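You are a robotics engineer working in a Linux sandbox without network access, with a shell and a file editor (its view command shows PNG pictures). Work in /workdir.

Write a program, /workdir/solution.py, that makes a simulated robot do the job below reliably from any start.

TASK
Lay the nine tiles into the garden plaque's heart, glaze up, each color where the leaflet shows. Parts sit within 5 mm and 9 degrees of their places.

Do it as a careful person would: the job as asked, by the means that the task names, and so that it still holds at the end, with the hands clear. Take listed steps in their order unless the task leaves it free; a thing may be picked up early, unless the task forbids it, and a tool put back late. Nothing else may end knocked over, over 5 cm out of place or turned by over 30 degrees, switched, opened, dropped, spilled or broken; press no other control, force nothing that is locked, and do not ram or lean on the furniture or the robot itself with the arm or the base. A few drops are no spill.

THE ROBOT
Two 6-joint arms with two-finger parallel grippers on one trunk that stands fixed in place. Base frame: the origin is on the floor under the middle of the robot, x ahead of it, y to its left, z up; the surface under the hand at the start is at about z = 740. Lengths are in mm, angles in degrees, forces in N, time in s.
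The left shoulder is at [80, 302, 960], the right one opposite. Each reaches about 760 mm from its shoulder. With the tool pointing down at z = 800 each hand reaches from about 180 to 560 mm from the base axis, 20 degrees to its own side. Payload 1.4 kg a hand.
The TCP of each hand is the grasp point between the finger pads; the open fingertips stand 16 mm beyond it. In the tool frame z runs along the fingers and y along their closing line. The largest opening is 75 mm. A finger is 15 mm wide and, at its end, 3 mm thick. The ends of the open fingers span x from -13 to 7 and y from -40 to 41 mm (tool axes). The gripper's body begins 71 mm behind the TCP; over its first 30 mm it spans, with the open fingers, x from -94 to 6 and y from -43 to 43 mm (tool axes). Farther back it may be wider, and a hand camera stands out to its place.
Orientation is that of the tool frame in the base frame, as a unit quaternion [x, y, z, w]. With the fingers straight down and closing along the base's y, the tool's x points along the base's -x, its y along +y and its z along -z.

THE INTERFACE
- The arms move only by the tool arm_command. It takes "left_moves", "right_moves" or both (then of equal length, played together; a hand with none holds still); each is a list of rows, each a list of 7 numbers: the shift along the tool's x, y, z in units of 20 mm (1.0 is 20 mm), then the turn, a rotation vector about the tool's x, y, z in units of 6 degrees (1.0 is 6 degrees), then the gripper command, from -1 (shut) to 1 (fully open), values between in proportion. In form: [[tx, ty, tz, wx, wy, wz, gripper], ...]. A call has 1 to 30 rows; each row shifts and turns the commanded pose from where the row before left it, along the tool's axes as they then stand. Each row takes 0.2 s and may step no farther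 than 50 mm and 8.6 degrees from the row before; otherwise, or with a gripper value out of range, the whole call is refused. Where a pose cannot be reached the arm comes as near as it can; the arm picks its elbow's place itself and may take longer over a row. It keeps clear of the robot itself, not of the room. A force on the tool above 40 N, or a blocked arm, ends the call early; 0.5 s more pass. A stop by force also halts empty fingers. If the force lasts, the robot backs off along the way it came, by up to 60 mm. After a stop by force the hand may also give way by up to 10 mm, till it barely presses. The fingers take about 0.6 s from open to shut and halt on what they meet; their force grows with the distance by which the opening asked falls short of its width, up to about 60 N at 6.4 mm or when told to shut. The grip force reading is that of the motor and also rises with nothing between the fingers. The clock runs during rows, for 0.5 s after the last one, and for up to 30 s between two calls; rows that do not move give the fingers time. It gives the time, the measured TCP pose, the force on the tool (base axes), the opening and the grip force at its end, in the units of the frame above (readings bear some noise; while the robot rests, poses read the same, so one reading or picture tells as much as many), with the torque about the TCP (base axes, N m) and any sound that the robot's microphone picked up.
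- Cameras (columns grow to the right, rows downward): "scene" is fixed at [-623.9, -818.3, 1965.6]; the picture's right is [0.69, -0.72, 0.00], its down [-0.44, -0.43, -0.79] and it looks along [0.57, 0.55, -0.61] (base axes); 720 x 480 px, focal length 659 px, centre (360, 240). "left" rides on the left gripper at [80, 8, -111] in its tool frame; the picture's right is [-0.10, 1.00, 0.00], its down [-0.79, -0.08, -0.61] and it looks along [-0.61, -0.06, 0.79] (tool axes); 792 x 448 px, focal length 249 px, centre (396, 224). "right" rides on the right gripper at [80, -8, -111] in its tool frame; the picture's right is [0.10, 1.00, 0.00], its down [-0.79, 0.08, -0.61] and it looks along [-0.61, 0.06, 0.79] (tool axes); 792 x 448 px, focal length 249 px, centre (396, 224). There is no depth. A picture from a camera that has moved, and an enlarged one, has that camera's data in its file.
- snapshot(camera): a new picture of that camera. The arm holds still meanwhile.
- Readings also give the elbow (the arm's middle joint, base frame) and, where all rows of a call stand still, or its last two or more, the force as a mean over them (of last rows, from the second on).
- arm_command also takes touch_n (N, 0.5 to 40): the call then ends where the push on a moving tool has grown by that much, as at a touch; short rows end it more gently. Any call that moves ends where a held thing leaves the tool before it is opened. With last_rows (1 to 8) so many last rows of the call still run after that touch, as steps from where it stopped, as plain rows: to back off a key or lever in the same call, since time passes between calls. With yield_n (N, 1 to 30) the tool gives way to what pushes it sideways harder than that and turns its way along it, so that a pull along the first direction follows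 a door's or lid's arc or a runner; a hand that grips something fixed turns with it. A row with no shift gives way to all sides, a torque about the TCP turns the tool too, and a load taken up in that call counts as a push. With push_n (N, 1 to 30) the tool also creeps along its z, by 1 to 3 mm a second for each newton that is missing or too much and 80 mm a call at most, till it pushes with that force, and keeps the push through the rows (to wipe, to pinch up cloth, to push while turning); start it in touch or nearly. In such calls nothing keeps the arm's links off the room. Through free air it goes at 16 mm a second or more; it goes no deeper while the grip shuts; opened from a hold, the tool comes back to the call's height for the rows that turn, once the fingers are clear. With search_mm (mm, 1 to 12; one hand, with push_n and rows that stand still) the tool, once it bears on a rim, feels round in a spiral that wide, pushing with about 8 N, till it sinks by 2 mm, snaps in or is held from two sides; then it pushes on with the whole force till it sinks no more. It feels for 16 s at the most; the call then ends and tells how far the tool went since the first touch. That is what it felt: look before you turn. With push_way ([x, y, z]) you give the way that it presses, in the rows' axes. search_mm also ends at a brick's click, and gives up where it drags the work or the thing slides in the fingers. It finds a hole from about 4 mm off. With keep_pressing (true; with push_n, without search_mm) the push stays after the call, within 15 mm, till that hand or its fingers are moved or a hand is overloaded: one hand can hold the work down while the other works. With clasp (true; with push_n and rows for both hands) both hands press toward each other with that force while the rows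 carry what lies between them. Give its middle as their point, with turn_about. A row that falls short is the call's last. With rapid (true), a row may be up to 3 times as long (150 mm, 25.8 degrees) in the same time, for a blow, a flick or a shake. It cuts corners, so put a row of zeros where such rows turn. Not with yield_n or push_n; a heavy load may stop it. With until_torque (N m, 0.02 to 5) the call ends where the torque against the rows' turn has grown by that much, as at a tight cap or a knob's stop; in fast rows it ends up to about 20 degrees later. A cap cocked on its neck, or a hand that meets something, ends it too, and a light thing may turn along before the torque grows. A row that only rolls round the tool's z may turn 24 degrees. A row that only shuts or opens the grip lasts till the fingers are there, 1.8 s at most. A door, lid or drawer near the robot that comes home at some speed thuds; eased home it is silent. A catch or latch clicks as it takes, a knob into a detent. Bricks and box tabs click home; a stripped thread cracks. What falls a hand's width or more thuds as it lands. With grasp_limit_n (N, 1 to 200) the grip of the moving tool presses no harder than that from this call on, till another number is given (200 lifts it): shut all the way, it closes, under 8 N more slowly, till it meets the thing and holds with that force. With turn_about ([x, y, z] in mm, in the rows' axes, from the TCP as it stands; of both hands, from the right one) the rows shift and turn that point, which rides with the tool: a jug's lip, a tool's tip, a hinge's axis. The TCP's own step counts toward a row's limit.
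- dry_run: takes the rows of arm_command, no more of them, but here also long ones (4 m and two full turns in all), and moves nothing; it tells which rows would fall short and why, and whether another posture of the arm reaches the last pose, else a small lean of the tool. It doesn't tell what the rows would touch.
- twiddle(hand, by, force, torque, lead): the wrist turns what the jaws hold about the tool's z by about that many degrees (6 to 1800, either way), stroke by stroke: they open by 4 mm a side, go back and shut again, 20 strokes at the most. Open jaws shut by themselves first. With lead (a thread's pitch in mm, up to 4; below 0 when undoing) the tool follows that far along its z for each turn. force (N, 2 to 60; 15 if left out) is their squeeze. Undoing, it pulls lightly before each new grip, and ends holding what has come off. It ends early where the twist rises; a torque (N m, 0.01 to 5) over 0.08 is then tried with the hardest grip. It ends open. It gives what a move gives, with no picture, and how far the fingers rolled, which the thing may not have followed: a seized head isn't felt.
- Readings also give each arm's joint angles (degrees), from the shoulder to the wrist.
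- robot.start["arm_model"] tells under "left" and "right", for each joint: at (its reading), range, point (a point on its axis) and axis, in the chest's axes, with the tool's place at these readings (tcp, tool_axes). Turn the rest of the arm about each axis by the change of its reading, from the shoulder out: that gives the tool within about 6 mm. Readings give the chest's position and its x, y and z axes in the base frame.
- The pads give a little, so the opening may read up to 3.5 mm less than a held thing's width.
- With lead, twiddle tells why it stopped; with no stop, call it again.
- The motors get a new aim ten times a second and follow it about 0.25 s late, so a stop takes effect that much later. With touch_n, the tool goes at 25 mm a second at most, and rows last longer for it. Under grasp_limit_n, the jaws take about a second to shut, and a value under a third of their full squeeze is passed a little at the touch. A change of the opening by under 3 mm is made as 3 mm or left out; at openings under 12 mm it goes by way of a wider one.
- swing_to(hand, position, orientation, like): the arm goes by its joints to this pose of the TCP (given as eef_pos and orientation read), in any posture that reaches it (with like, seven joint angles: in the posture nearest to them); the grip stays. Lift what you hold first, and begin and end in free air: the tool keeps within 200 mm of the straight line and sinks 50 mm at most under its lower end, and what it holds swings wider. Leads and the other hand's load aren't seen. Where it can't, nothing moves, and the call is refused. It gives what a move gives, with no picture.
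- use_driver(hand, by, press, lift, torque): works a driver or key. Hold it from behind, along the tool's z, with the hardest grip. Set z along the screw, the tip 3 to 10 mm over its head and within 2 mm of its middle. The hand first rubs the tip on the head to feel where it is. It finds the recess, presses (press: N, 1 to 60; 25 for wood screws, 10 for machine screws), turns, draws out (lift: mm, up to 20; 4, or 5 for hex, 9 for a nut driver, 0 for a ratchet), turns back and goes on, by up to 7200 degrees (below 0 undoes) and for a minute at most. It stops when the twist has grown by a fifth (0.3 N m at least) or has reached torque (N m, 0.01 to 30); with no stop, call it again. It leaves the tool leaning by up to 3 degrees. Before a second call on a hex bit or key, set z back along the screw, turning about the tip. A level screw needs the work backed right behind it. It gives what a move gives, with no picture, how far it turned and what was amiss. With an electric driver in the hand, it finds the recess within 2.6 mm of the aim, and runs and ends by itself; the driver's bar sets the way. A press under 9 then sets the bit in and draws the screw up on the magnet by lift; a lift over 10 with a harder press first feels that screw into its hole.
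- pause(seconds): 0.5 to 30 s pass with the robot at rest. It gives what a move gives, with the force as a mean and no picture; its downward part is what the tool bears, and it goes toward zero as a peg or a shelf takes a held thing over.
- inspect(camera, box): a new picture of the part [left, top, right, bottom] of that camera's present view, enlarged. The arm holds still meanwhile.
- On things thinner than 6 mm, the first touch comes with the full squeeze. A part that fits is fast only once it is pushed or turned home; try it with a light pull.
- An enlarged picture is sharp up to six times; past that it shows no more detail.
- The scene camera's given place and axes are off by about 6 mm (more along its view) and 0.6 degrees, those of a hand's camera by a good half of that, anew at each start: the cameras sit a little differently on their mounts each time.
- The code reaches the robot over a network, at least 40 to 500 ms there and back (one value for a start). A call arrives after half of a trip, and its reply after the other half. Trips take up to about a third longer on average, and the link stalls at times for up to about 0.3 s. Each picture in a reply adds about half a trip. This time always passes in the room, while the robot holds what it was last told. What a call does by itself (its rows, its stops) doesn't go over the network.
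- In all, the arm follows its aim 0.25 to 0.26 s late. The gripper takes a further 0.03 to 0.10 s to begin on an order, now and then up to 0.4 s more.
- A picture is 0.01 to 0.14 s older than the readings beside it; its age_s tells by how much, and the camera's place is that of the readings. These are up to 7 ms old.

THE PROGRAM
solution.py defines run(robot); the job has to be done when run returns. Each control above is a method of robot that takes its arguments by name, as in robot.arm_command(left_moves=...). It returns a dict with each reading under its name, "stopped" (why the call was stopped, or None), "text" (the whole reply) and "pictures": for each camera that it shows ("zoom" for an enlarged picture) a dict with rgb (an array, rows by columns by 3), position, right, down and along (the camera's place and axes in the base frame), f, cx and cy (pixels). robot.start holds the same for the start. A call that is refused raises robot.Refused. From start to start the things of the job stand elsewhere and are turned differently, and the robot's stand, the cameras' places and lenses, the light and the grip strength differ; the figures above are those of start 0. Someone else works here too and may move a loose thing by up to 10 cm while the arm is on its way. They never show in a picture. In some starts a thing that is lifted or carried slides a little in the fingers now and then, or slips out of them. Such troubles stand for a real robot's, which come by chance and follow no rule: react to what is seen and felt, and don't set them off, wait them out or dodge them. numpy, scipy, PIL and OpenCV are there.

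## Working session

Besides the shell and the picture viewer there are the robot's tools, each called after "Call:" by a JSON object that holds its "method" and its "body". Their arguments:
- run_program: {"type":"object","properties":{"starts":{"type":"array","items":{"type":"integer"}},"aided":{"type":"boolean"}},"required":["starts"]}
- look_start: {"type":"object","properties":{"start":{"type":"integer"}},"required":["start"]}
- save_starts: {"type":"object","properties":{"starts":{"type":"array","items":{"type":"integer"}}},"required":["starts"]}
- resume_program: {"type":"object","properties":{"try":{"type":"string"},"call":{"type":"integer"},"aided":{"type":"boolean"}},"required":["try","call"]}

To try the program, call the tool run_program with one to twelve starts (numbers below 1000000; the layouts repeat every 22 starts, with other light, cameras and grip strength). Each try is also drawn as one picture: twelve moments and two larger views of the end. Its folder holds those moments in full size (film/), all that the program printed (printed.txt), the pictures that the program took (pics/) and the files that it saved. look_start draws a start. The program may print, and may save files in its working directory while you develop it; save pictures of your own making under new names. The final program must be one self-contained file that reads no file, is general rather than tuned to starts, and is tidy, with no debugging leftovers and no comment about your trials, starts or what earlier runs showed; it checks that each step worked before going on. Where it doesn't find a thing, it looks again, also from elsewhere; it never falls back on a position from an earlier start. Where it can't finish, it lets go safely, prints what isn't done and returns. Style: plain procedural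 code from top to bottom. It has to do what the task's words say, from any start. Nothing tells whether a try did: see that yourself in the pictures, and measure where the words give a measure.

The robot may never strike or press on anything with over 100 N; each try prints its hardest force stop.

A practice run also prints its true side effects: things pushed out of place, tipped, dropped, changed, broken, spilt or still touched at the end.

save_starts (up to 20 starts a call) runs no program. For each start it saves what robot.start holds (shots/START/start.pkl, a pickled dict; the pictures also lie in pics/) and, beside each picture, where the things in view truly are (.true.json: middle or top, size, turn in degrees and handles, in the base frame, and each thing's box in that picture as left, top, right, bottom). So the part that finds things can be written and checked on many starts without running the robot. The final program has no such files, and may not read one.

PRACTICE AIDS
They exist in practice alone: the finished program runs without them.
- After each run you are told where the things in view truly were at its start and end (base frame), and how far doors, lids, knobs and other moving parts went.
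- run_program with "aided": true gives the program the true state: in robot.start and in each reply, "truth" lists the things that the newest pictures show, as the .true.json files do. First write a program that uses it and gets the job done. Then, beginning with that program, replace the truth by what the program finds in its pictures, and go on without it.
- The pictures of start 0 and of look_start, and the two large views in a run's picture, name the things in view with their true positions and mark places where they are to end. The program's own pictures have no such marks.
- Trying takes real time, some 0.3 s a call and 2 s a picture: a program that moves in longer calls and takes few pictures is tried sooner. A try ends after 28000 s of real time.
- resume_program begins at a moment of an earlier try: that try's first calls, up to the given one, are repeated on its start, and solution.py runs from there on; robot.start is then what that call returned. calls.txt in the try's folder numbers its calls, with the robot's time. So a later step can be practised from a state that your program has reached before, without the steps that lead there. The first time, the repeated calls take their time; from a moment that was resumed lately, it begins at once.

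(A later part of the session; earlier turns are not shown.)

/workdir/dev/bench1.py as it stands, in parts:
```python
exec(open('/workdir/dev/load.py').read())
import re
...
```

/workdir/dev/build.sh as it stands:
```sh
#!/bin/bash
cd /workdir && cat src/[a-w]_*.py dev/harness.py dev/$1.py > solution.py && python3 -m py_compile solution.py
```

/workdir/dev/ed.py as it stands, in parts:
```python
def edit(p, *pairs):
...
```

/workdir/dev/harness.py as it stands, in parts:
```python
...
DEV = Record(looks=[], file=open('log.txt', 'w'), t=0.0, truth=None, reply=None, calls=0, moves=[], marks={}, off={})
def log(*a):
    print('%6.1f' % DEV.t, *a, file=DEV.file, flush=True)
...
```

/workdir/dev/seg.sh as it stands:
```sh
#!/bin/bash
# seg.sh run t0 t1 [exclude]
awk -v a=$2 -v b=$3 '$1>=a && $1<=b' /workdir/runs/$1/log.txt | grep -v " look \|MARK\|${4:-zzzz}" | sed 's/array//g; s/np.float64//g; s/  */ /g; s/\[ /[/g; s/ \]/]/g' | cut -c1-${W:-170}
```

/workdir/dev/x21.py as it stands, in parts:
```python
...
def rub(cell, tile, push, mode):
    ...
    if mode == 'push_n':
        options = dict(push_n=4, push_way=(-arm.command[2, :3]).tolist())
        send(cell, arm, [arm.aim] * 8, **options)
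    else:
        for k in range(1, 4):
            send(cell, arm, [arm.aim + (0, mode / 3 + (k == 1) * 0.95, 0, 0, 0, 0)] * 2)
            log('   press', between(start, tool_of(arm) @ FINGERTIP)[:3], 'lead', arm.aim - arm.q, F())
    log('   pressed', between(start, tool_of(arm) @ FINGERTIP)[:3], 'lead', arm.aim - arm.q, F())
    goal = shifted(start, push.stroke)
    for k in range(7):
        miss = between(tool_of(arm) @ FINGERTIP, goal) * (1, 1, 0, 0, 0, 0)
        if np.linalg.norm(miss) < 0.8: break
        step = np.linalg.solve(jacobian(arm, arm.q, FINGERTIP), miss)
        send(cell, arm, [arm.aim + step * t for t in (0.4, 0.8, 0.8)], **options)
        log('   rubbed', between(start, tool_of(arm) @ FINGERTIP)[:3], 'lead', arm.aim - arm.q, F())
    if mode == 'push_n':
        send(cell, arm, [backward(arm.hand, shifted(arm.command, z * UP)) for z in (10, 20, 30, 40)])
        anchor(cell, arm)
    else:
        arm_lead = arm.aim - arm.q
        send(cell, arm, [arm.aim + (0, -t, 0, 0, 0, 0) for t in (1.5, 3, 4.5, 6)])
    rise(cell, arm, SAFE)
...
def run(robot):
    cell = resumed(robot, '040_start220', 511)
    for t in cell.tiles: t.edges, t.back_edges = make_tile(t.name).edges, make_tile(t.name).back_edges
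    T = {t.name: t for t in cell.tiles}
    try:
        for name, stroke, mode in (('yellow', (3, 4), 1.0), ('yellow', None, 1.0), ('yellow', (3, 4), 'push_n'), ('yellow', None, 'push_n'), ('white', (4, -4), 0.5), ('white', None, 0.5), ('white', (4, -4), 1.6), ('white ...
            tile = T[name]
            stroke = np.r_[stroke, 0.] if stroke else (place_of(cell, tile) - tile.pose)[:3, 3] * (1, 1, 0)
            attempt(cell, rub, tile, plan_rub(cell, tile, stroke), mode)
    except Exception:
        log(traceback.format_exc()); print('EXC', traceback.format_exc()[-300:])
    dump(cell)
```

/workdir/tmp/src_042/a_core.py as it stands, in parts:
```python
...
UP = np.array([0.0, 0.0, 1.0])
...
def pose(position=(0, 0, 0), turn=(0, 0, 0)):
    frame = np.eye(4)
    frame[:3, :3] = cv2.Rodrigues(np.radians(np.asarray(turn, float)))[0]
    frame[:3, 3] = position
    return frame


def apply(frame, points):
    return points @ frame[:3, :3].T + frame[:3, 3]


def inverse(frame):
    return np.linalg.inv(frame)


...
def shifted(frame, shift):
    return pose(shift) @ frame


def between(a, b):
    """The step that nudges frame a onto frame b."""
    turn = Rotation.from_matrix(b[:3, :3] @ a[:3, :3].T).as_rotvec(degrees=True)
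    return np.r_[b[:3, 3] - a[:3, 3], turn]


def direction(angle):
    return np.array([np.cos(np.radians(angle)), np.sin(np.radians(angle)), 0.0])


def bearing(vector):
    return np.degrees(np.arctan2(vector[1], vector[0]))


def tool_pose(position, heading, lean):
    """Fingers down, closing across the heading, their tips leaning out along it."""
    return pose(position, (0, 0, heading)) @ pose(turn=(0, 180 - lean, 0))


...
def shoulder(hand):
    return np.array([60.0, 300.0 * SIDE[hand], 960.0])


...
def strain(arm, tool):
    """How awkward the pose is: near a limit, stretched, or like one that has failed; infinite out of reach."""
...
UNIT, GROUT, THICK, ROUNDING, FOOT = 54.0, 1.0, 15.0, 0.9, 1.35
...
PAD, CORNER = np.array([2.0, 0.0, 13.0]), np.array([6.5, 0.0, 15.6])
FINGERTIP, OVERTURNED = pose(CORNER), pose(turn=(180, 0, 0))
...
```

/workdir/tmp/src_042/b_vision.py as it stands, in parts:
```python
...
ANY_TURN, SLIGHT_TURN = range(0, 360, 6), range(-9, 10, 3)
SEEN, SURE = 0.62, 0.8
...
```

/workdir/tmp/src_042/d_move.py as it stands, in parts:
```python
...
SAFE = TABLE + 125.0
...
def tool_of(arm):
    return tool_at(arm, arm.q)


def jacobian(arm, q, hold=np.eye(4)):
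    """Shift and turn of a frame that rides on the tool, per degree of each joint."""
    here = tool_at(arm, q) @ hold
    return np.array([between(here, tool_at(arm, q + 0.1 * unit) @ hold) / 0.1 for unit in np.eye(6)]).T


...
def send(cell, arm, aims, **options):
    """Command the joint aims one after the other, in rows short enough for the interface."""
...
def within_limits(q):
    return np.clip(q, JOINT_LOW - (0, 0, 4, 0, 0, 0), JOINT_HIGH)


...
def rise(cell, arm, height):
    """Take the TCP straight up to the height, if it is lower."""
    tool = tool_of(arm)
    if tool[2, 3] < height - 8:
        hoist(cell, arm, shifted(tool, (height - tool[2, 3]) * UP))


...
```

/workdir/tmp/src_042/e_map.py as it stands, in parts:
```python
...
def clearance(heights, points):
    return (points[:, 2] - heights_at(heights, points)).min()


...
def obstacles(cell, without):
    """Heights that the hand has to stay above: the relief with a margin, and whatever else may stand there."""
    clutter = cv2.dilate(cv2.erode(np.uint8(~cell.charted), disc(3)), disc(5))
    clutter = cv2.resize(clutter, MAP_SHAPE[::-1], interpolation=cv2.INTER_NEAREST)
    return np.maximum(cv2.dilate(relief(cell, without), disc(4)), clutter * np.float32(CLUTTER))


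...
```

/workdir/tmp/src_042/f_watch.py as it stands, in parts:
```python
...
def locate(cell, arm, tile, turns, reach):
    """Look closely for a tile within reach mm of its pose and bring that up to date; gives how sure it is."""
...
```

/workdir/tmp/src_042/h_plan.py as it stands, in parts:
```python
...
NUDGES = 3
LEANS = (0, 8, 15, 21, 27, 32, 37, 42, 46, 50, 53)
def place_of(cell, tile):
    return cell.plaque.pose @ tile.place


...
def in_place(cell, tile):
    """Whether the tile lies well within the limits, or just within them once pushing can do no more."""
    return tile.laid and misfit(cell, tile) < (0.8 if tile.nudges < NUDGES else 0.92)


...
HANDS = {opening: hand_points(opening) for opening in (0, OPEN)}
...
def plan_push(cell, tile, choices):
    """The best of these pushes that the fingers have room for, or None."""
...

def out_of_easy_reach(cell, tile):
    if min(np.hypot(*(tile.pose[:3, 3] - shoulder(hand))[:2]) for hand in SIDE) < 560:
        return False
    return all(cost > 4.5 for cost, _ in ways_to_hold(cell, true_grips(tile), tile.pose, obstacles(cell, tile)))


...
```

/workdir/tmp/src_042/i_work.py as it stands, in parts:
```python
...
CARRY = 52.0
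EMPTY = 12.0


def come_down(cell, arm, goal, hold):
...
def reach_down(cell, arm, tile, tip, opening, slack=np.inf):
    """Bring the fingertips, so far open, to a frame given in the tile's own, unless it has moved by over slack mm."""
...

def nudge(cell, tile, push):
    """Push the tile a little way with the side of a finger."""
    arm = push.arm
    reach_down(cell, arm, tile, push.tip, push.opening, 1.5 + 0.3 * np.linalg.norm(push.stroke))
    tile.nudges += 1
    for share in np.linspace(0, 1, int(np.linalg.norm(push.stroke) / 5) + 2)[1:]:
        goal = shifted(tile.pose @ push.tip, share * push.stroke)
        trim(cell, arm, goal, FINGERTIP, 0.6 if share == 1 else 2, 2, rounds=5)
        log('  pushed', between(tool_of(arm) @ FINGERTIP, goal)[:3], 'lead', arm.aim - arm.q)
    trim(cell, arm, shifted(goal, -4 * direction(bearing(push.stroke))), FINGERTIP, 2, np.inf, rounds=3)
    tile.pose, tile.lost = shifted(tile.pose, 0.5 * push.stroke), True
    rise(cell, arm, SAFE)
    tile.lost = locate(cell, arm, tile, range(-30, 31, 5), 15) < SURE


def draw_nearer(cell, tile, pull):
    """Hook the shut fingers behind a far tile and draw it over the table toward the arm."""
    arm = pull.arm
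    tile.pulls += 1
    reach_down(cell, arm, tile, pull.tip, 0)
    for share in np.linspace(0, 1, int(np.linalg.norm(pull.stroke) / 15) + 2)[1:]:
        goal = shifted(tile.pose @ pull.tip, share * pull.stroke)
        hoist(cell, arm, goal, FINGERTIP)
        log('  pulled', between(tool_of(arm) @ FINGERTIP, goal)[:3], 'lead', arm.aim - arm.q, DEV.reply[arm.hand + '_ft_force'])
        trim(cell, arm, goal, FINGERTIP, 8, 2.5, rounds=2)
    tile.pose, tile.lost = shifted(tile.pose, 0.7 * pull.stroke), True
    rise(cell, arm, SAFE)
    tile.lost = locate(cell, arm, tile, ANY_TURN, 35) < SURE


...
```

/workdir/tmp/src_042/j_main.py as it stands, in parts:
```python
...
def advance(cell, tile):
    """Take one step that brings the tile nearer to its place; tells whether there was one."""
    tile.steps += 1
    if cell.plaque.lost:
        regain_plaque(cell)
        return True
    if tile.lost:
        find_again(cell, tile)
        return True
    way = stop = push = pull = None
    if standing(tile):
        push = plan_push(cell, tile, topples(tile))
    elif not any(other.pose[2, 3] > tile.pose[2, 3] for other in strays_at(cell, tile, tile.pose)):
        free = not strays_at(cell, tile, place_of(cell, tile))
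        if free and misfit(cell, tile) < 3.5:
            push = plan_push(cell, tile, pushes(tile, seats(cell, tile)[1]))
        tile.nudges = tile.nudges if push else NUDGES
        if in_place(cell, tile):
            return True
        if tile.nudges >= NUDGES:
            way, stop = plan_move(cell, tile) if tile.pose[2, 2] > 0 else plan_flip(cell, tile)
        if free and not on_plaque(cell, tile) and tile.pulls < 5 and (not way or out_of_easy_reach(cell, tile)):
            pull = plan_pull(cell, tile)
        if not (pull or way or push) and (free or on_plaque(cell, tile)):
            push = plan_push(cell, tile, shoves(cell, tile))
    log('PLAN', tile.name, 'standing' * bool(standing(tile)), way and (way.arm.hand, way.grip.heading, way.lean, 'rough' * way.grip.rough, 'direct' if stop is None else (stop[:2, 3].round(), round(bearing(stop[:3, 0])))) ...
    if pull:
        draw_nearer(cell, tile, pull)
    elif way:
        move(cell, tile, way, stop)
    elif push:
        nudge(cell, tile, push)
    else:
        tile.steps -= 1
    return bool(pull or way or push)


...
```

Call:
{"method": "resume_program", "body": {"try": "040_start220", "call": 511}}

```text
start 220: the program ran to its end; ended at 1240 s after 200 calls; force stops 0; side effects: none; picture: runs/043_start220/film.png
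truly, at the start (base frame, mm): teal mosaic tile middle [350.0, 309.0, 747.0], turned -9.0 degrees; orange mosaic tile middle [445.0, 375.0, 747.0], turned -142.0 degrees; green mosaic tile middle [685.0, 405.0, 747.0], turned 87.0 degrees; yellow mosaic tile middle [604.0, 328.0, 747.0], turned -25.0 degrees; pink mosaic tile middle [412.0, 541.0, 747.0], turned -139.0 degrees; blue mosaic tile middle [339.0, -201.0, 747.0], turned -73.0 degrees; red mosaic tile middle [482.0, -195.0, 747.0], turned -89.0 degrees; purple mosaic tile middle [502.0, -126.0, 747.0], turned 70.0 degrees; white mosaic tile middle [602.0, -191.0, 747.0], turned -65.0 degrees; green candle jar middle [465.0, -515.0, 771.0], turned -90.0 degrees; purple candle jar middle [515.0, -430.0, 771.0], turned -90.0 degrees; garden plaque middle [515.0, 100.0, 749.0], turned -90.0 degrees; blue candle jar middle [560.0, -515.0, 771.0], turned -90.0 degrees; wick bar middle [575.0, -600.0, 748.0], turned 2.0 degrees; wick bar middle [580.0, -648.0, 748.0], turned -1.0 degrees
truly, at the end (base frame, mm): teal mosaic tile middle [478.0, 121.0, 760.0], turned -45.0 degrees; orange mosaic tile middle [340.0, 1.0, 747.0], turned -105.0 degrees; green mosaic tile middle [493.0, 63.0, 760.0], turned -46.0 degrees; yellow mosaic tile middle [534.0, 34.0, 760.0], turned -50.0 degrees; pink mosaic tile middle [573.0, 138.0, 760.0], turned -45.0 degrees; blue mosaic tile middle [477.0, 82.0, 760.0], turned -46.0 degrees; red mosaic tile middle [536.0, 176.0, 760.0], turned -45.0 degrees; purple mosaic tile middle [523.0, 30.0, 760.0], turned -50.0 degrees; white mosaic tile middle [536.0, 100.0, 760.0], turned -45.0 degrees; garden plaque middle [515.0, 100.0, 749.0], turned -90.0 degrees; leaflet middle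 [776.0, 95.0, 873.0], turned -92.0 degrees; green candle jar middle [465.0, -515.0, 771.0], turned -90.0 degrees; purple candle jar middle [515.0, -430.0, 771.0], turned -90.0 degrees; blue candle jar middle [560.0, -515.0, 771.0], turned -90.0 degrees; wick bar middle [575.0, -600.0, 748.0], turned 2.0 degrees; wick bar middle [580.0, -648.0, 748.0], turned -1.0 degrees
```

```bash
cd /workdir; W=200 dev/seg.sh 043_start220 0 9999 " plaque\|locate\|propped\| down\|TEXT"; grep TEXT runs/043_start220/log.txt | head -3 | cut -c1-400
```

```text
1003.3 at rest [0.6 -0.38 -0.15 -1.01 -1.25 -0.1] lead [-0.04 -0.26 0.15 -0.19 -0.05 -0.15]
1003.3 RUB yellow 1.0 left 27 0 [3. 4. 0.] azimuth -28 [-5.1 3.7 -0.1]
1004.3 press [-0.2 0.31 -2.16] lead [-0.02 0.73 0.26 -0.18 -0.06 -0.15] [-1.9 1.3 1.9]
1005.3 press [-0.28 0.39 -2.23] lead [-0.02 1.12 0.14 -0.09 -0.06 -0.15] [-0.2 -0.2 2.8]
1006.3 press [-0.05 0.44 -2.33] lead [-0. 1.35 0.32 -0.2 -0.06 -0.15] [-5.1 2.9 3.]
1006.3 pressed [-0.05 0.44 -2.33] lead [-0. 1.35 0.32 -0.2 -0.06 -0.15] [-5.1 2.9 3.]
1007.5 rubbed [0.45 1.11 -2.5] lead [-0.31 1.58 -0.17 0.08 -0.23 -0.51] [-5.7 1.6 3.6]
1008.6 rubbed [0.72 1.55 -2.47] lead [-0.46 1.62 -0.21 -0.05 0.04 -0.7] [-8.3 2.7 3.]
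1009.8 rubbed [1.39 1.85 -2.32] lead [-0.59 1.52 0.06 -0.36 0.21 -0.85] [-8.7 2.8 1.8]
1011.0 rubbed [2.51 2.6 -2.47] lead [-0.64 1.45 0.15 -0.34 0.32 -0.95] [-6.5 1. 3.8]
1012.2 rubbed [2.79 3. -2.44] lead [-0.69 1.39 0.27 -0.38 0.38 -0.97] [-6.7 1.7 2.1]
1013.4 rubbed [2.98 3.1 -2.46] lead [-0.76 1.27 0.49 -0.48 0.34 -1.04] [-4.7 2.4 2.1]
1014.6 rubbed [3.32 3.72 -2.64] lead [-0.74 1.21 0.57 -0.45 0.41 -1.] [-2.2 -1. 3.3]
1018.2 moved yellow [1.54 1.28 -0.27] place [-0.38 2.45 0.63]
1018.2 RESULT yellow 1.0 wanted [3. 4.] got [1.48 1.23 -0.31]
1036.2 at rest [-0.79 1.06 -0.99 -0.67 -0.76 -0.18] lead [0.21 -0.18 0.2 -0.73 0. -0.23]
1036.2 RUB yellow 1.0 left 27 0 [0.43 -2.4 -0.] azimuth -28 [-8.9 5.1 -1.1]
1037.2 press [0.56 -0.5 -1.38] lead [0.22 1.29 -0.6 0.27 0.1 -0.22] [1.6 0.6 2.1]
1038.3 press [0.17 -0.3 -3.08] lead [0.22 1.48 -0.68 0.37 0.1 -0.22] [-0.4 0.4 2.4]
1039.3 press [0.2 -0.71 -3.24] lead [0.18 1.58 -0.22 0.05 0.08 -0.22] [-3.3 3. 3.1]
1039.3 pressed [0.2 -0.71 -3.24] lead [0.18 1.58 -0.22 0.05 0.08 -0.22] [-3.3 3. 3.1]
1040.5 rubbed [0.22 -0.8 -3.28] lead [0.29 1.74 -0.54 0.14 0.14 -0.12] [-7.6 4.2 3.6]
1041.7 rubbed [0.51 -1.11 -3.34] lead [0.37 1.9 -0.88 0.35 0.1 -0.02] [-9. 4.2 2.5]
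1042.9 rubbed [0.31 -1.17 -3.29] lead [0.45 2.05 -1.15 0.43 0.15 0.07] [-7.9 5.6 3.4]
1044.1 rubbed [0.8 -1.54 -3.26] lead [0.53 1.82 -0.64 0. 0.19 0.15] [-8.2 5.3 2.7]
1045.3 rubbed [1.11 -2.16 -3.25] lead [0.57 1.64 -0.28 -0.18 0.21 0.22] [-6.9 4.6 2.4]
1048.9 RESULT yellow 1.0 wanted [0.43 -2.4] got [0.8 -0.53 0.05]
1066.3 at rest [-0.39 -0.47 0.43 -0.71 -1.11 -0.23] lead [-0.2 -0.15 0.12 -0.25 -0.09 -0.13]
1066.3 RUB yellow push_n left 32 0 [3. 4. 0.] azimuth -28 [-3.5 2.1 -0.4]
1068.5 pressed [6.33 -3.29 -1.77] lead [-0.19 -0.55 -0.18 2.15 -0.09 -0.13] [-1.2 0.5 4.]
1069.7 rubbed [6.66 -3.17 -2.19] lead [-0.53 -1.07 0.32 3.16 -0.11 -0.49] [2.9 -2. 7.1]
1070.8 rubbed [6.9 -2.69 -2.41] lead [-0.71 -1.51 0.66 4.33 0.25 -0.63] [2.3 -3.5 7.1]
1072.0 rubbed [7.55 -2.16 -2.7] lead [-0.83 -1.86 0.65 6. 0.66 -0.73] [1.8 -3.6 8.]
1073.2 rubbed [7.77 -1.93 -2.88] lead [-0.91 -2.23 0.67 7.68 1.08 -0.97] [2.9 -3.5 5.8]
1074.4 rubbed [7.94 -1.72 -2.92] lead [-1.05 -2.58 0.6 9.49 1.3 -0.99] [3.5 -4.1 5.4]
1075.6 rubbed [7.94 -1.34 -3.3] lead [-1.16 -3.14 0.99 10.76 1.55 -1.09] [3.5 -4.3 7.5]
1076.8 rubbed [8.06 -1.17 -3.42] lead [-1.28 -3.59 1.08 12.42 1.71 -1.17] [4.1 -4.2 7.1]
1081.4 moved white [-1.75 2.81 0.61] place [-2.9 1.61 0.57]
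1081.4 moved purple [-3.1 -0.46 -2.04] place [-3.52 0.9 -1.42]
1081.4 moved yellow [-3.14 6.46 -5.76] place [-3.48 8.32 -5.66]
1081.4 RESULT yellow push_n wanted [3. 4.] got [-3.35 6.52 -6.36]
1100.5 at rest [-0.93 0.34 -0.47 -0.49 -0.47 0.26] lead [0.19 -0.03 -0.52 0.04 0.12 -0.19]
1100.5 RUB yellow push_n left 27 0 [3.7 -8.37 -0.] azimuth -28 [-0.8 -0.3 -0.2]
1102.8 pressed [5.2 -3.56 -2.75] lead [0.12 -0.33 -1.02 2.34 0.11 -0.19] [0.6 0.2 4.4]
1104.0 rubbed [7.3 -5.56 -2.48] lead [0.45 -0.17 -1.48 3.27 0.21 0.09] [-2.6 2.2 4.1]
1105.1 rubbed [7.94 -6.85 -2.9] lead [0.6 -0.59 -0.88 3.44 -0.01 0.4] [-0.3 1.4 5.3]
1106.3 rubbed [7.87 -7.35 -3.36] lead [0.69 -0.89 -0.54 3.84 -0.37 0.56] [-0.4 2.2 6.5]
1107.5 rubbed [8.03 -7.77 -3.22] lead [0.85 -1.27 0.1 3.99 -0.45 0.77] [4.2 -0.3 6.7]
1108.7 rubbed [8.01 -7.96 -3.23] lead [0.91 -1.27 -0.18 5.04 -0.82 0.96] [4.9 0.3 7.6]
1109.9 rubbed [8.1 -8.14 -3.16] lead [1.04 -1.47 0. 5.68 -0.92 1.15] [4.9 0.4 7.3]
1111.1 rubbed [7.91 -8.49 -3.18] lead [1.06 -1.7 0.2 6.31 -1.32 1.12] [5.7 -0.3 7.6]
1115.6 RESULT yellow push_n wanted [3.7 -8.37] got [-3.19 -3.7 1.28]
1129.0 moved red [-1.66 0.63 0.47] place [-1.83 0.74 0.68]
1129.0 moved pink [-1.3 1.06 0.41] place [-1.66 1.9 0.34]
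1134.3 moved red [-1.18 -0.16 1.06] place [-3.01 0.58 1.74]
1138.3 at rest [-0.43 0.2 0.93 -0.17 -0.68 -0.07] lead [-0.16 -0.22 0.38 -0.33 -0.06 -0.07]
1138.3 RUB white 0.5 left 21 0 [4. -4. 0.] azimuth -22 [-1. -0.3 -0.7]
1139.3 press [0.22 0.26 -0.08] lead [-0.13 0.9 0.35 -0.27 -0.06 0.03] [5.1 -2. 1.8]
1140.2 press [-0. 0.12 -0.39] lead [-0.15 1.04 0.33 -0.27 -0.06 0.03] [0.1 0.8 3.6]
1141.2 press [-0.03 0.26 -0.59] lead [-0.14 1.23 0.24 -0.18 -0.06 0.03] [3.3 -1.8 3.5]
1141.2 pressed [-0.03 0.26 -0.59] lead [-0.14 1.23 0.24 -0.18 -0.06 0.03] [3.3 -1.8 3.5]
1142.4 rubbed [-0.32 -0.61 -0.68] lead [-0.05 2. -1.23 0.17 -0.08 0.13] [-11. 3.9 3.]
1143.6 rubbed [0.82 -2.07 -0.45] lead [-0.02 2. -1.06 -0.58 -0.04 0.26] [-8.2 3.8 3.3]
1144.8 rubbed [3.07 -3.24 -0.44] lead [0.01 2.03 -1.12 -0.62 -0.01 0.3] [-8.2 3.3 2.]
1146.0 rubbed [4.16 -3.92 -0.46] lead [0.02 1.95 -0.98 -0.66 0. 0.33] [-8.5 3.5 3.6]
1149.6 moved pink [1.61 -1.61 -0.69] place [-0.82 0.9 0.16]
1149.6 RESULT white 0.5 wanted [4. -4.] got [1.67 -1.22 -0.55]
1154.5 moved red [3.89 -1.55 -1.57] place [0.88 -0.97 0.17]
1166.0 moved teal [-0.76 1.18 -0.73] place [-0.14 1.13 -0.04]
1169.5 at rest [-0.35 1.43 -0.13 -0.15 -0.88 -0.17] lead [-0.12 -0.2 0. -0.35 -0.01 -0.2]
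1169.5 RUB white 0.5 left 21 0 [2.63 -1.93 -0.] azimuth -22 [-4.3 1.7 -1.2]
1170.5 press [0.1 -0.09 -0.35] lead [-0.13 0.9 -0.05 -0.24 -0.01 -0.2] [-4.5 1.7 1.6]
1171.5 press [0.06 0.12 -1.38] lead [-0.11 0.81 0.23 -0.43 -0.01 -0.2] [0.3 -0.6 0.8]
1172.5 press [-0.06 0.06 -1.61] lead [-0.12 0.95 0.22 -0.42 -0.01 -0.2] [-5.5 1.5 1.8]
1172.5 pressed [-0.06 0.06 -1.61] lead [-0.12 0.95 0.22 -0.42 -0.01 -0.2] [-5.5 1.5 1.8]
1173.7 rubbed [0.4 -0.29 -1.57] lead [-0.06 1.29 -0.39 -0.34 0.02 -0.13] [-8.2 3.8 2.7]
1174.9 rubbed [1.65 -1.36 -1.62] lead [-0.06 1.14 -0.07 -0.76 0.03 -0.07] [-7.4 2.9 2.8]
1176.1 rubbed [1.88 -0.93 -1.61] lead [0.01 1.4 -0.58 -0.51 0.05 -0.07] [-6.4 1.1 2.3]
1177.3 rubbed [2.6 -1.5 -1.81] lead [0.04 1.38 -0.58 -0.48 0.07 -0.01] [-8.3 3.6 2.]
1180.8 RESULT white 0.5 wanted [2.63 -1.93] got [0.33 -0.01 -0.19]
1201.5 at rest [-0.52 0.37 -0.12 -0.4 -0.92 -0.05] lead [-0.19 -0.11 0.02 0.12 0.03 -0.22]
1201.5 RUB white 1.6 left 21 0 [4. -4. 0.] azimuth -22 [-1.1 -0.4 -0.6]
1202.5 press [-0.82 0.58 -1.57] lead [-0.16 1.26 -0.09 0.13 0.02 -0.22] [-4. 1.3 2.]
1203.5 press [-1.02 0.71 -1.84] lead [-0.16 1.57 0.31 -0.27 0.02 -0.22] [-4.2 0.9 2.3]
1204.5 press [-0.94 0.57 -1.97] lead [-0.17 2.1 0.28 -0.2 0.03 -0.22] [-3.6 1.7 5.2]
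1204.5 pressed [-0.94 0.57 -1.97] lead [-0.17 2.1 0.28 -0.2 0.03 -0.22] [-3.6 1.7 5.2]
1205.6 rubbed [-1.17 -0.13 -2.08] lead [-0.03 2.77 -0.95 -0.23 0.12 -0.03] [-8.7 2.4 5.1]
1206.8 rubbed [-0.84 -0.8 -2.11] lead [0.05 2.69 -0.65 -1.5 0.15 0.11] [-12.4 5. 5.6]
1208.0 rubbed [-0.83 -1.77 -1.91] lead [0.05 2.54 -0.18 -2.84 0.18 0.2] [-9. 4.1 5.5]
1209.2 rubbed [2.22 -2.89 -1.8] lead [0.09 2.72 -0.5 -2.79 0.19 0.22] [-12.6 4.9 6.1]
1210.4 rubbed [3.68 -3.64 -1.79] lead [0.1 2.72 -0.51 -2.78 0.2 0.25] [-9.4 4.5 5.2]
1214.2 moved white [2.91 -1.42 -0.12] place [1.18 0.31 -0.01]
1214.2 RESULT white 1.6 wanted [4. -4.] got [2.73 -1.44 -0.11]
1232.5 at rest [-0.86 0.59 -0.06 -0.4 -0.73 0.07] lead [0. -0.06 -0.07 -0.32 -0.12 -0.15]
1232.5 RUB white 1.6 left 21 0 [-0.99 -0.3 -0.] azimuth -22 [-2.3 2.1 -0.1]
1233.5 press [-0.52 0.21 -1.25] lead [0. 1.29 -0.09 -0.33 -0.12 -0.15] [-3.1 2. 2.4]
1234.5 press [-0.61 0.17 -1.44] lead [-0.01 1.65 0.23 -0.62 -0.12 -0.15] [-6.7 2.4 3.3]
1235.5 press [-0.68 0.27 -1.49] lead [0. 2.14 0.32 -0.71 -0.12 -0.15] [-6.2 2.9 4.6]
1235.5 pressed [-0.68 0.27 -1.49] lead [0. 2.14 0.32 -0.71 -0.12 -0.15] [-6.2 2.9 4.6]
1239.2 RESULT white 1.6 wanted [-0.99 -0.3] got [0.59 -0.43 -0.03]
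```

```bash
cd /workdir; python3 - <<'E'
s=open('dev/x21.py').read()
s=s.replace("goal = shifted(start, push.stroke)\n    for k in range(7):","goal = shifted(start, push.stroke + 2.5 * direction(bearing(push.stroke)))\n    for k in range(8):")
s=s.replace("for t in (0.4, 0.8, 0.8)]","for t in (0.5, 1.0, 1.0)]")
s=s.replace("step = np.linalg.solve(jacobian(arm, arm.q, FINGERTIP), miss)","step = np.linalg.solve(jacobian(arm, arm.q, FINGERTIP), miss * min(1, 5 / np.linalg.norm(miss)))")
a=s.index("(('yellow', (3, 4), 1.0)"); b=s.index(":\n            tile = T[name]")
s=s[:a]+"(('yellow', (0, 8), 1.0), ('yellow', (0, 6), 0.7), ('purple', (4, 4), 1.0), ('purple', (-3, 5), 1.0), ('purple', None, 1.0), ('yellow', None, 1.0), ('yellow', None, 1.0), ('orange', (6, 0), 1.0), ('orange', (0, 6), 1.0), ('orange', (-6, 0), 1.0), ('orange', (0, -6), 1.0), ('orange', (-6, 0), 1.6))"+s[b:]
open('dev/x21.py','w').write(s)
E
dev/build.sh x21
```

```text
(no output)
```

Call:
{"method": "resume_program", "body": {"try": "040_start220", "call": 511}}

```text
start 220: the program ran to its end; ended at 1369 s after 305 calls; force stops 0; side effects: none; picture: runs/044_start220/film.png
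truly, at the start (base frame, mm): teal mosaic tile middle [350.0, 309.0, 747.0], turned -9.0 degrees; orange mosaic tile middle [445.0, 375.0, 747.0], turned -142.0 degrees; green mosaic tile middle [685.0, 405.0, 747.0], turned 87.0 degrees; yellow mosaic tile middle [604.0, 328.0, 747.0], turned -25.0 degrees; pink mosaic tile middle [412.0, 541.0, 747.0], turned -139.0 degrees; blue mosaic tile middle [339.0, -201.0, 747.0], turned -73.0 degrees; red mosaic tile middle [482.0, -195.0, 747.0], turned -89.0 degrees; purple mosaic tile middle [502.0, -126.0, 747.0], turned 70.0 degrees; white mosaic tile middle [602.0, -191.0, 747.0], turned -65.0 degrees; green candle jar middle [465.0, -515.0, 771.0], turned -90.0 degrees; purple candle jar middle [515.0, -430.0, 771.0], turned -90.0 degrees; garden plaque middle [515.0, 100.0, 749.0], turned -90.0 degrees; blue candle jar middle [560.0, -515.0, 771.0], turned -90.0 degrees; wick bar middle [575.0, -600.0, 748.0], turned 2.0 degrees; wick bar middle [580.0, -648.0, 748.0], turned -1.0 degrees
truly, at the end (base frame, mm): teal mosaic tile middle [478.0, 120.0, 760.0], turned -45.0 degrees; orange mosaic tile middle [321.0, 6.0, 747.0], turned -105.0 degrees; green mosaic tile middle [496.0, 63.0, 760.0], turned -45.0 degrees; yellow mosaic tile middle [540.0, 28.0, 760.0], turned -45.0 degrees; pink mosaic tile middle [573.0, 138.0, 760.0], turned -45.0 degrees; blue mosaic tile middle [478.0, 81.0, 760.0], turned -45.0 degrees; red mosaic tile middle [536.0, 176.0, 760.0], turned -45.0 degrees; purple mosaic tile middle [530.0, 28.0, 760.0], turned -45.0 degrees; white mosaic tile middle [533.0, 101.0, 760.0], turned -46.0 degrees; garden plaque middle [515.0, 100.0, 749.0], turned -90.0 degrees; green candle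 jar middle [465.0, -515.0, 771.0], turned -90.0 degrees; purple candle jar middle [515.0, -430.0, 771.0], turned -90.0 degrees; blue candle jar middle [560.0, -515.0, 771.0], turned -90.0 degrees; wick bar middle [575.0, -600.0, 748.0], turned 2.0 degrees; wick bar middle [580.0, -648.0, 748.0], turned -1.0 degrees; wick bar middle [575.0, -696.0, 748.0], turned 1.0 degrees
```

```bash
cd /workdir; W=200 dev/seg.sh 044_start220 0 9999 " plaque\|locate\|propped\| down\|TEXT\| press \|at rest\|rubbed" ; grep -B1 -A0 -E "look .* call" runs/044_start220/log.txt | grep rubbed | cut -c1-150
```

```text
 999.9 RUB yellow 1.0 left 27 0 [0. 8. 0.] azimuth -28 [-2.7 0.6 0.3]
1002.8 pressed [-0.54 -0.01 -0.87] lead [-0.12 1.42 0.2 -0.35 0.01 -0.03] [-6.5 3.3 2.7]
1016.2 moved white [-0.64 1.42 -0.6] place [-1.79 0.22 -0.54]
1016.2 RESULT yellow 1.0 wanted [0. 8.] got [2.78 7.35 -1.05]
1033.7 RUB yellow 0.7 left 27 0 [0. 6. 0.] azimuth -28 [-5.6 3.6 -0.9]
1036.7 pressed [0.51 -0.22 -2.18] lead [0.24 1.22 -0.33 0.29 0.22 0.06] [0.8 0. 3.9]
1046.3 moved yellow [-0.05 1.16 -1.04] place [0.48 9.53 -1.63]
1046.3 RESULT yellow 0.7 wanted [0. 6.] got [-0.15 1.18 -1.17]
1055.0 moved white [-0.46 1.1 0.09] place [-2.4 0.52 -0.45]
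1065.3 RUB purple 1.0 left 27 0 [4. 4. 0.] azimuth -30 [2.8 -0.4 0.7]
1068.2 pressed [-1.01 -0.27 -1.54] lead [0.16 1.57 0.17 -0.38 -0.06 -0.23] [-4.8 2.7 4.7]
1081.6 moved purple [3.56 -0.34 0.44] place [3.03 1.2 -0.21]
1081.6 moved yellow [1.21 0.05 1.81] place [1.36 9.49 -0.42]
1081.6 RESULT purple 1.0 wanted [4. 4.] got [3.44 -0.05 0.4]
1099.7 RUB purple 1.0 left 27 0 [-3. 5. 0.] azimuth -29 [0.2 0.1 0.5]
1102.7 pressed [0.07 -0.25 -2.17] lead [0.24 1.61 -0.2 0.1 0.09 -0.08] [-4.9 3.6 2.2]
1116.0 moved purple [-3.67 1.9 1.68] place [-0.63 3.62 -0.12]
1116.0 RESULT purple 1.0 wanted [-3. 5.] got [-3.96 2.11 1.12]
1134.4 RUB purple 1.0 left 27 0 [0.91 -3.83 -0.] azimuth -30 [0.9 -1.2 -0.5]
1137.4 pressed [0.58 -0.26 -1.55] lead [0.16 1.61 0.08 -0.26 0.01 0.04] [-7.1 4.2 4.3]
1150.8 moved purple [2.96 -4.4 -0.32] place [2.26 -0.64 -0.84]
1150.8 RESULT purple 1.0 wanted [0.91 -3.83] got [2.75 -4.28 -0.51]
1170.4 RUB yellow 1.0 left 27 0 [-1.51 -9.59 -0.] azimuth -28 [1.1 -0.5 0.]
1173.3 pressed [-0.84 0.3 -1.95] lead [-0.09 1.68 0.12 -0.22 -0.09 0.01] [-10. 4.7 3.7]
1186.5 moved yellow [2.9 -7.44 0.66] place [4.08 2.4 0.67]
1186.5 RESULT yellow 1.0 wanted [-1.51 -9.59] got [2.77 -7.45 0.52]
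1204.5 RUB yellow 1.0 left 32 0 [-3.95 -2.39 -0.] azimuth -28 [-0.7 0.8 -0.8]
1207.4 pressed [-0.31 0.47 -2.57] lead [-0.04 1.49 0.01 0.02 -0.06 0.01] [-4.2 2.2 3.]
1220.6 moved purple [-1.13 0.06 0.91] place [1.14 -0.57 -0.05]
1220.6 moved yellow [-4.21 -3.41 -0.24] place [-0.86 -1.09 0.22]
1220.6 RESULT yellow 1.0 wanted [-3.95 -2.39] got [-4.46 -3.32 -0.33]
1236.3 RUB orange 1.0 left 0 0 [6. 0. 0.] azimuth -46 [-5.6 7. 0.9]
1239.3 pressed [1.06 -1.43 -0.47] lead [0.05 1.74 0.12 -0.23 -0.19 0.11] [-0.8 2.1 3.8]
1253.3 RESULT orange 1.0 wanted [6. 0.] got [5.42 0.86 0.51]
1265.9 RUB orange 1.0 left 0 0 [0. 6. 0.] azimuth -46 [-2.6 3.4 0.3]
1268.9 pressed [0.24 -0.63 -1.95] lead [0.03 1.61 0.05 -0.38 0.02 0.02] [-0.3 0.1 1.9]
1281.4 RESULT orange 1.0 wanted [0. 6.] got [0.61 8.07 0.01]
1297.0 RUB orange 1.0 left 0 0 [-6. 0. 0.] azimuth -45 [-1.4 1.8 0.2]
1300.0 pressed [-0.04 0.28 -1.52] lead [0.1 1.49 0.17 -0.45 0.01 -0.08] [-2.9 3.1 4.4]
1310.2 RESULT orange 1.0 wanted [-6. 0.] got [-10.24 0.22 -0.75]
1323.1 RUB orange 1.0 left 0 0 [0. -6. 0.] azimuth -46 [1.5 -1.3 -0.5]
1326.3 pressed [-0.53 0.61 -1.09] lead [-0.12 1.57 0.28 -0.26 -0.15 -0.16] [-1.3 0.9 4.5]
1340.3 RESULT orange 1.0 wanted [0. -6.] got [1.59 -5.11 -0.69]
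1353.5 RUB orange 1.6 left 0 0 [-6. 0. 0.] azimuth -46 [-1.8 0.3 0.2]
1356.4 pressed [0.17 0.49 -1.37] lead [-0. 2.32 0.04 -0.12 -0.1 -0.09] [-1.5 1.7 5.7]
1369.3 RESULT orange 1.6 wanted [-6. 0.] got [-12.88 0.09 -1.36]
1012.4    rubbed [ 1.51 12.27 -1.07] lead [-0.69  0.16  1.71  2.46  1.53 -0.52] [ 9.4 -7.2  2.3]
1042.7    rubbed [ 0.08  8.51 -2.22] lead [-0.62  0.21  0.95  2.37  0.63 -0.78] [ 5.9 -4.7  0.4]
1077.8    rubbed [ 6.89  4.76 -1.25] lead [0.01 0.97 1.04 0.59 0.77 0.06] [ 5.  -2.4  4.1]
1112.2    rubbed [-4.48  6.6  -2.34] lead [-0.44  0.32  1.24  3.15  0.14 -0.46] [ 3.  -3.   2.4]
1147.1    rubbed [ 2.5  -7.09 -1.31] lead [ 0.72  1.03  1.12 -0.25 -0.58  0.61] [ 5.6 -1.1  4.5]
1182.9    rubbed [ -0.68 -12.26  -1.32] lead [ 0.79  0.54  2.45 -1.14 -0.58  0.94] [ 5.9 -1.4  5.5]
1217.0    rubbed [-5.85 -5.   -2.57] lead [ 0.78  0.35  1.1   2.84 -1.2   0.88] [ 7.2 -1.4  2.1]
1248.9    rubbed [ 9.32  0.32 -0.14] lead [-0.45  1.42  0.17 -2.57  0.96 -0.61] [-3.9  2.1  5.9]
1277.2    rubbed [ 0.12  7.84 -2.4 ] lead [-0.84  1.07  1.69  1.9   0.79 -1.09] [ 3.2 -6.4  3.6]
1306.0    rubbed [-8.84 -0.32 -1.7 ] lead [ 0.85  0.68  2.15  0.34 -1.1   1.09] [ 5.2 -3.4  4. ]
1335.9    rubbed [ 0.44 -9.78 -0.17] lead [ 0.36  1.38  0.16 -2.65 -0.7   0.55] [0.3 1.3 4.1]
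1364.9    rubbed [-7.75  0.   -1.23] lead [ 1.1   1.9   1.54  1.99 -2.08  1.2 ] [ 6.4 -3.1  6.9]
```

```bash
cd /workdir; cat > /tmp/e1.py <<'E'
import sys; sys.path.insert(0,'/workdir/dev')
from ed import edit
edit('src/h_plan.py',
('''def out_of_easy_reach(cell, tile):
''','''def plan_drag(cell, tile, target):
    """A way to set the shut fingers on the glaze of a nearly level tile and drag it to the target, or None."""
    heights, options = obstacles(cell, tile), []
    point, miss = apply(tile.pose, (THICK / 2 + 2) * UP), (target - tile.pose)[:3, 3] * (1, 1, 0)
    for arm, turn, lean in product(cell.arms, (0, -25, 25, -50, 50), LEANS[:-2]):
        tool = tool_pose((0, 0, 0), bearing(point - shoulder(arm.hand)) + turn, lean)
        tool = shifted(tool, point - apply(tool, CORNER))
        cost = strain(arm, tool) + (lean / 30) ** 2 + abs(turn) / 60
        if cost < np.inf and clearance(heights, apply(tool, HANDS[0])) > 0:
            options.append(Record(cost=cost, arm=arm, tip=inverse(tile.pose) @ tool @ FINGERTIP,
                                  stroke=miss + 1.5 * direction(bearing(miss))))
    helps = tile.pose[2, 2] > 0.97 and np.linalg.norm(miss) > 1.5
    return min(options, key=lambda option: option.cost) if options and helps else None


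def out_of_easy_reach(cell, tile):
'''),
('''(0.8 if tile.nudges < NUDGES else 0.92)''','''(0.75 if tile.nudges < NUDGES else 0.92)'''))
edit('src/i_work.py',
('''def draw_nearer(cell, tile, pull):
''','''def drag_along(cell, tile, drag):
    """Press the shut fingertips lightly on the tile's glaze and drag it a little way."""
    arm = drag.arm
    reach_down(cell, arm, tile, drag.tip, 0, 3)
    tile.nudges += 1
    send(cell, arm, [arm.aim + share * PRESS for share in (0.6, 0.8, 1, 1)])
    goal = shifted(tool_of(arm) @ FINGERTIP, drag.stroke)
    for _ in range(8):
        miss = between(tool_of(arm) @ FINGERTIP, goal) * (1, 1, 0, 0, 0, 0)
        log('  dragging', miss[:2], 'lead', arm.aim - arm.q, DEV.reply[arm.hand + '_ft_force'])
        if np.linalg.norm(miss) < 0.8:
            break
        step = np.linalg.solve(jacobian(arm, arm.q, FINGERTIP), miss / max(1, np.linalg.norm(miss) / 5))
        send(cell, arm, [within_limits(arm.aim + share * step) for share in (0.5, 1, 1)])
    send(cell, arm, [arm.q] * 3)
    log('  relaxed', between(tool_of(arm) @ FINGERTIP, goal)[:3])
    see_result(cell, arm, tile, 0.7 * drag.stroke, range(-30, 31, 5), 15)


def draw_nearer(cell, tile, pull):
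'''),
('''def nudge(cell, tile, push):
''','''def see_result(cell, arm, tile, shift, turns, reach):
    """Take the fingers up from a tile that they should have shifted so far, and see how it lies."""
    tile.pose, tile.lost = shifted(tile.pose, shift), True
    rise(cell, arm, SAFE)
    tile.lost = locate(cell, arm, tile, turns, reach) < SURE


def nudge(cell, tile, push):
'''),
('''    tile.pose, tile.lost = shifted(tile.pose, 0.5 * push.stroke), True
    rise(cell, arm, SAFE)
    tile.lost = locate(cell, arm, tile, range(-30, 31, 5), 15) < SURE
''','''    see_result(cell, arm, tile, 0.5 * push.stroke, range(-30, 31, 5), 15)
'''),
('''    tile.pose, tile.lost = shifted(tile.pose, 0.7 * pull.stroke), True
    rise(cell, arm, SAFE)
    tile.lost = locate(cell, arm, tile, ANY_TURN, 35) < SURE
''','''    see_result(cell, arm, tile, 0.7 * pull.stroke, ANY_TURN, 35)
'''),
('''EMPTY = 12.0
''','''EMPTY = 12.0
PRESS = np.array([0, 1.95, 0, 0, 0, 0])
'''))
edit('src/j_main.py',
('''    way = stop = push = pull = None
''','''    way = stop = push = drag = pull = None
'''),
('''            push = plan_push(cell, tile, pushes(tile, seats(cell, tile)[1]))
        tile.nudges = tile.nudges if push else NUDGES
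''','''            seat = seats(cell, tile)[1]
            push = plan_push(cell, tile, pushes(tile, seat))
            drag = None if push else plan_drag(cell, tile, place_of(cell, tile) if tile.laid else seat)
        tile.nudges = tile.nudges if push or drag else NUDGES
'''),
('''        if not (pull or way or push) and''','''        if not (pull or way or push or drag) and'''),
('''        nudge(cell, tile, push)
''','''        nudge(cell, tile, push)
    elif drag:
        drag_along(cell, tile, drag)
'''),
('''    return bool(pull or way or push)
''','''    return bool(pull or way or push or drag)
'''),
(''', pull and ('pull d''',''', drag and ('drag', drag.arm.hand, drag.stroke[:2].round(1), 'laid' * bool(tile.laid)), pull and ('pull d'''))
E
python3 /tmp/e1.py; cat > dev/x22.py <<'E'
LIMIT = 2600
# seats are spoilt by up to 4.5 mm so that tiles need correcting; side pushes are off for every other start
_seats, _lay, _pushes = seats, lay, pushes
DEV.rng, DEV.spoil, DEV.spoilt = None, None, set()
def seats(cell, tile):
    frames = _seats(cell, tile)
    return frames if DEV.spoil is None else [shifted(f, DEV.spoil) for f in frames]
def lay(cell, arm):
    if DEV.rng is None:
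        DEV.rng = np.random.default_rng(int(abs(cell.robot.start['left_eef_pos'][0] * 100) + cell.robot.start['pictures']['left']['rgb'].sum()))
    if arm.held.name not in DEV.spoilt and DEV.rng.random() < 0.6:
        DEV.spoil = DEV.rng.uniform(2.5, 5) * direction(DEV.rng.uniform(0, 360))
        log('SETBACK spoil', arm.held.name, DEV.spoil[:2].round(1))
    DEV.spoilt.add(arm.held.name)
    try:
        _lay(cell, arm)
    finally:
        DEV.spoil = None
def pushes(tile, target):
    return []
E
dev/build.sh x22
```

```text
(no output)
```

Call:
{"method": "run_program", "body": {"starts": [221,222,225,230]}}

```text
start 221: the program ran to its end; ended at 1353 s after 612 calls; force stops 0; side effects: none; picture: runs/045_start221/film.png
truly, at the start (base frame, mm): teal mosaic tile middle [458.0, 222.0, 747.0], turned -165.0 degrees; orange mosaic tile middle [585.0, 304.0, 747.0], turned -124.0 degrees; green mosaic tile middle [552.0, 171.0, 747.0], turned -132.0 degrees; yellow mosaic tile middle [634.0, 167.0, 747.0], turned -161.0 degrees; pink mosaic tile middle [369.0, 264.0, 747.0], turned 166.0 degrees; blue mosaic tile middle [287.0, -51.0, 747.0], turned 82.0 degrees; red mosaic tile middle [603.0, -331.0, 747.0], turned -76.0 degrees; purple mosaic tile middle [388.0, -213.0, 747.0], turned -3.0 degrees; white mosaic tile middle [495.0, -229.0, 747.0], turned -11.0 degrees; green candle jar middle [465.0, -615.0, 771.0], turned -90.0 degrees; purple candle jar middle [515.0, -530.0, 771.0], turned -90.0 degrees; blue candle jar middle [560.0, -615.0, 771.0], turned -90.0 degrees
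truly, at the end (base frame, mm): teal mosaic tile middle [480.0, 21.0, 760.0], turned -46.0 degrees; orange mosaic tile middle [571.0, -40.0, 760.0], turned -44.0 degrees; green mosaic tile middle [496.0, -37.0, 760.0], turned -45.0 degrees; yellow mosaic tile middle [540.0, -71.0, 760.0], turned -45.0 degrees; pink mosaic tile middle [572.0, 39.0, 760.0], turned -45.0 degrees; blue mosaic tile middle [477.0, -19.0, 760.0], turned -45.0 degrees; red mosaic tile middle [536.0, 76.0, 760.0], turned -45.0 degrees; purple mosaic tile middle [528.0, -69.0, 760.0], turned -46.0 degrees; white mosaic tile middle [535.0, -1.0, 760.0], turned -45.0 degrees; green candle jar middle [465.0, -615.0, 771.0], turned -90.0 degrees; purple candle jar middle [515.0, -530.0, 771.0], turned -90.0 degrees; blue candle jar middle [560.0, -615.0, 771.0], turned -90.0 degrees; wick bar middle [575.0, -700.0, 748.0], turned 2.0 degrees; wick bar middle [580.0, -748.0, 748.0], turned -1.0 degrees; wick bar middle [575.0, -796.0, 748.0], turned 1.0 degrees
Setback: the fingers did not close on the green tile.
All nine tiles lie in their places.

start 222: the program ran to its end; ended at 1446 s after 672 calls; force stops 0; side effects: none; picture: runs/045_start222/film.png
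truly, at the start (base frame, mm): teal mosaic tile middle [530.0, 76.0, 747.0], turned -105.0 degrees; orange mosaic tile middle [329.0, 172.0, 747.0], turned 168.0 degrees; green mosaic tile middle [646.0, 65.0, 747.0], turned -9.0 degrees; yellow mosaic tile middle [581.0, 252.0, 747.0], turned -36.0 degrees; pink mosaic tile middle [492.0, 181.0, 747.0], turned 70.0 degrees; blue mosaic tile middle [280.0, -222.0, 747.0], turned 119.0 degrees; red mosaic tile middle [405.0, -327.0, 747.0], turned 36.0 degrees; purple mosaic tile middle [248.0, -359.0, 747.0], turned 67.0 degrees; white mosaic tile middle [545.0, -294.0, 747.0], turned 23.0 degrees; garden plaque middle [515.0, -100.0, 749.0], turned -90.0 degrees
truly, at the end (base frame, mm): teal mosaic tile middle [480.0, -80.0, 760.0], turned -45.0 degrees; orange mosaic tile middle [572.0, -137.0, 760.0], turned -46.0 degrees; green mosaic tile middle [496.0, -137.0, 760.0], turned -45.0 degrees; yellow mosaic tile middle [542.0, -170.0, 760.0], turned -45.0 degrees; pink mosaic tile middle [572.0, -62.0, 760.0], turned -46.0 degrees; blue mosaic tile middle [481.0, -119.0, 760.0], turned 134.0 degrees; red mosaic tile middle [535.0, -24.0, 760.0], turned -45.0 degrees; purple mosaic tile middle [529.0, -169.0, 760.0], turned -45.0 degrees; white mosaic tile middle [536.0, -100.0, 760.0], turned 134.0 degrees; purple candle jar middle [515.0, -630.0, 771.0], turned -90.0 degrees; green candle jar middle [465.0, -715.0, 771.0], turned -90.0 degrees; blue candle jar middle [560.0, -715.0, 771.0], turned -90.0 degrees
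All nine tiles lie in their places.

start 225: the program ran to its end; ended at 1479 s after 844 calls; force stops 0; side effects: none; picture: runs/045_start225/film.png
truly, at the start (base frame, mm): teal mosaic tile middle [619.0, 323.0, 747.0], turned 44.0 degrees; orange mosaic tile middle [499.0, 406.0, 747.0], turned 145.0 degrees; green mosaic tile middle [341.0, 250.0, 747.0], turned -69.0 degrees; yellow mosaic tile middle [344.0, 174.0, 747.0], turned -13.0 degrees; pink mosaic tile middle [360.0, 504.0, 747.0], turned 157.0 degrees; blue mosaic tile middle [483.0, -116.0, 747.0], turned -179.0 degrees; red mosaic tile middle [528.0, -310.0, 747.0], turned 84.0 degrees; purple mosaic tile middle [362.0, -114.0, 747.0], turned 169.0 degrees; white mosaic tile middle [637.0, -167.0, 747.0], turned -44.0 degrees; green candle jar middle [465.0, -565.0, 771.0], turned -90.0 degrees; purple candle jar middle [515.0, -480.0, 771.0], turned -90.0 degrees; garden plaque middle [515.0, 50.0, 749.0], turned -90.0 degrees; blue candle jar middle [560.0, -565.0, 771.0], turned -90.0 degrees; wick bar middle [575.0, -650.0, 748.0], turned 2.0 degrees; wick bar middle [580.0, -698.0, 748.0], turned -1.0 degrees
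truly, at the end (base frame, mm): teal mosaic tile middle [479.0, 69.0, 760.0], turned -46.0 degrees; orange mosaic tile middle [573.0, 12.0, 760.0], turned -45.0 degrees; green mosaic tile middle [497.0, 10.0, 760.0], turned -46.0 degrees; yellow mosaic tile middle [543.0, -21.0, 760.0], turned -45.0 degrees; pink mosaic tile middle [573.0, 88.0, 760.0], turned -47.0 degrees; blue mosaic tile middle [478.0, 29.0, 760.0], turned 133.0 degrees; red mosaic tile middle [535.0, 125.0, 760.0], turned -45.0 degrees; purple mosaic tile middle [529.0, -21.0, 760.0], turned -45.0 degrees; white mosaic tile middle [534.0, 47.0, 760.0], turned -45.0 degrees; green candle jar middle [465.0, -565.0, 771.0], turned -90.0 degrees; purple candle jar middle [515.0, -480.0, 771.0], turned -90.0 degrees; blue candle jar middle [560.0, -565.0, 771.0], turned -90.0 degrees; wick bar middle [575.0, -650.0, 748.0], turned 2.0 degrees; wick bar middle [580.0, -698.0, 748.0], turned -1.0 degrees; wick bar middle [575.0, -746.0, 748.0], turned 1.0 degrees
All nine tiles lie in their places.

start 230: the program ran to its end; ended at 1376 s after 729 calls; force stops 0; side effects: none; picture: runs/045_start230/film.png
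truly, at the start (base frame, mm): teal mosaic tile middle [390.0, 77.0, 747.0], turned -95.0 degrees; orange mosaic tile middle [421.0, 197.0, 747.0], turned 173.0 degrees; green mosaic tile middle [622.0, 102.0, 747.0], turned -87.0 degrees; yellow mosaic tile middle [352.0, -148.0, 747.0], turned -140.0 degrees; pink mosaic tile middle [457.0, 276.0, 747.0], turned -25.0 degrees; blue mosaic tile middle [503.0, -373.0, 747.0], turned -12.0 degrees; red mosaic tile middle [392.0, -505.0, 747.0], turned 157.0 degrees; purple mosaic tile middle [560.0, -288.0, 747.0], turned -163.0 degrees; white mosaic tile middle [516.0, -525.0, 747.0], turned -34.0 degrees; garden plaque middle [515.0, -100.0, 749.0], turned -90.0 degrees
truly, at the end (base frame, mm): teal mosaic tile middle [477.0, -83.0, 760.0], turned -47.0 degrees; orange mosaic tile middle [573.0, -139.0, 760.0], turned -45.0 degrees; green mosaic tile middle [496.0, -139.0, 760.0], turned -45.0 degrees; yellow mosaic tile middle [542.0, -170.0, 760.0], turned -45.0 degrees; pink mosaic tile middle [573.0, -60.0, 760.0], turned -44.0 degrees; blue mosaic tile middle [478.0, -121.0, 760.0], turned -45.0 degrees; red mosaic tile middle [535.0, -23.0, 760.0], turned -45.0 degrees; purple mosaic tile middle [526.0, -170.0, 760.0], turned -45.0 degrees; white mosaic tile middle [535.0, -100.0, 760.0], turned 45.0 degrees; purple candle jar middle [515.0, -630.0, 771.0], turned -90.0 degrees; green candle jar middle [465.0, -715.0, 771.0], turned -90.0 degrees; blue candle jar middle [560.0, -715.0, 771.0], turned -90.0 degrees; wick bar middle [575.0, -800.0, 748.0], turned 2.0 degrees
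Setback: right arm: stopped in row 7 (right hand): the held thing left the tool.
Setback: the yellow tile is not where it was seen.
All nine tiles lie in their places.
```

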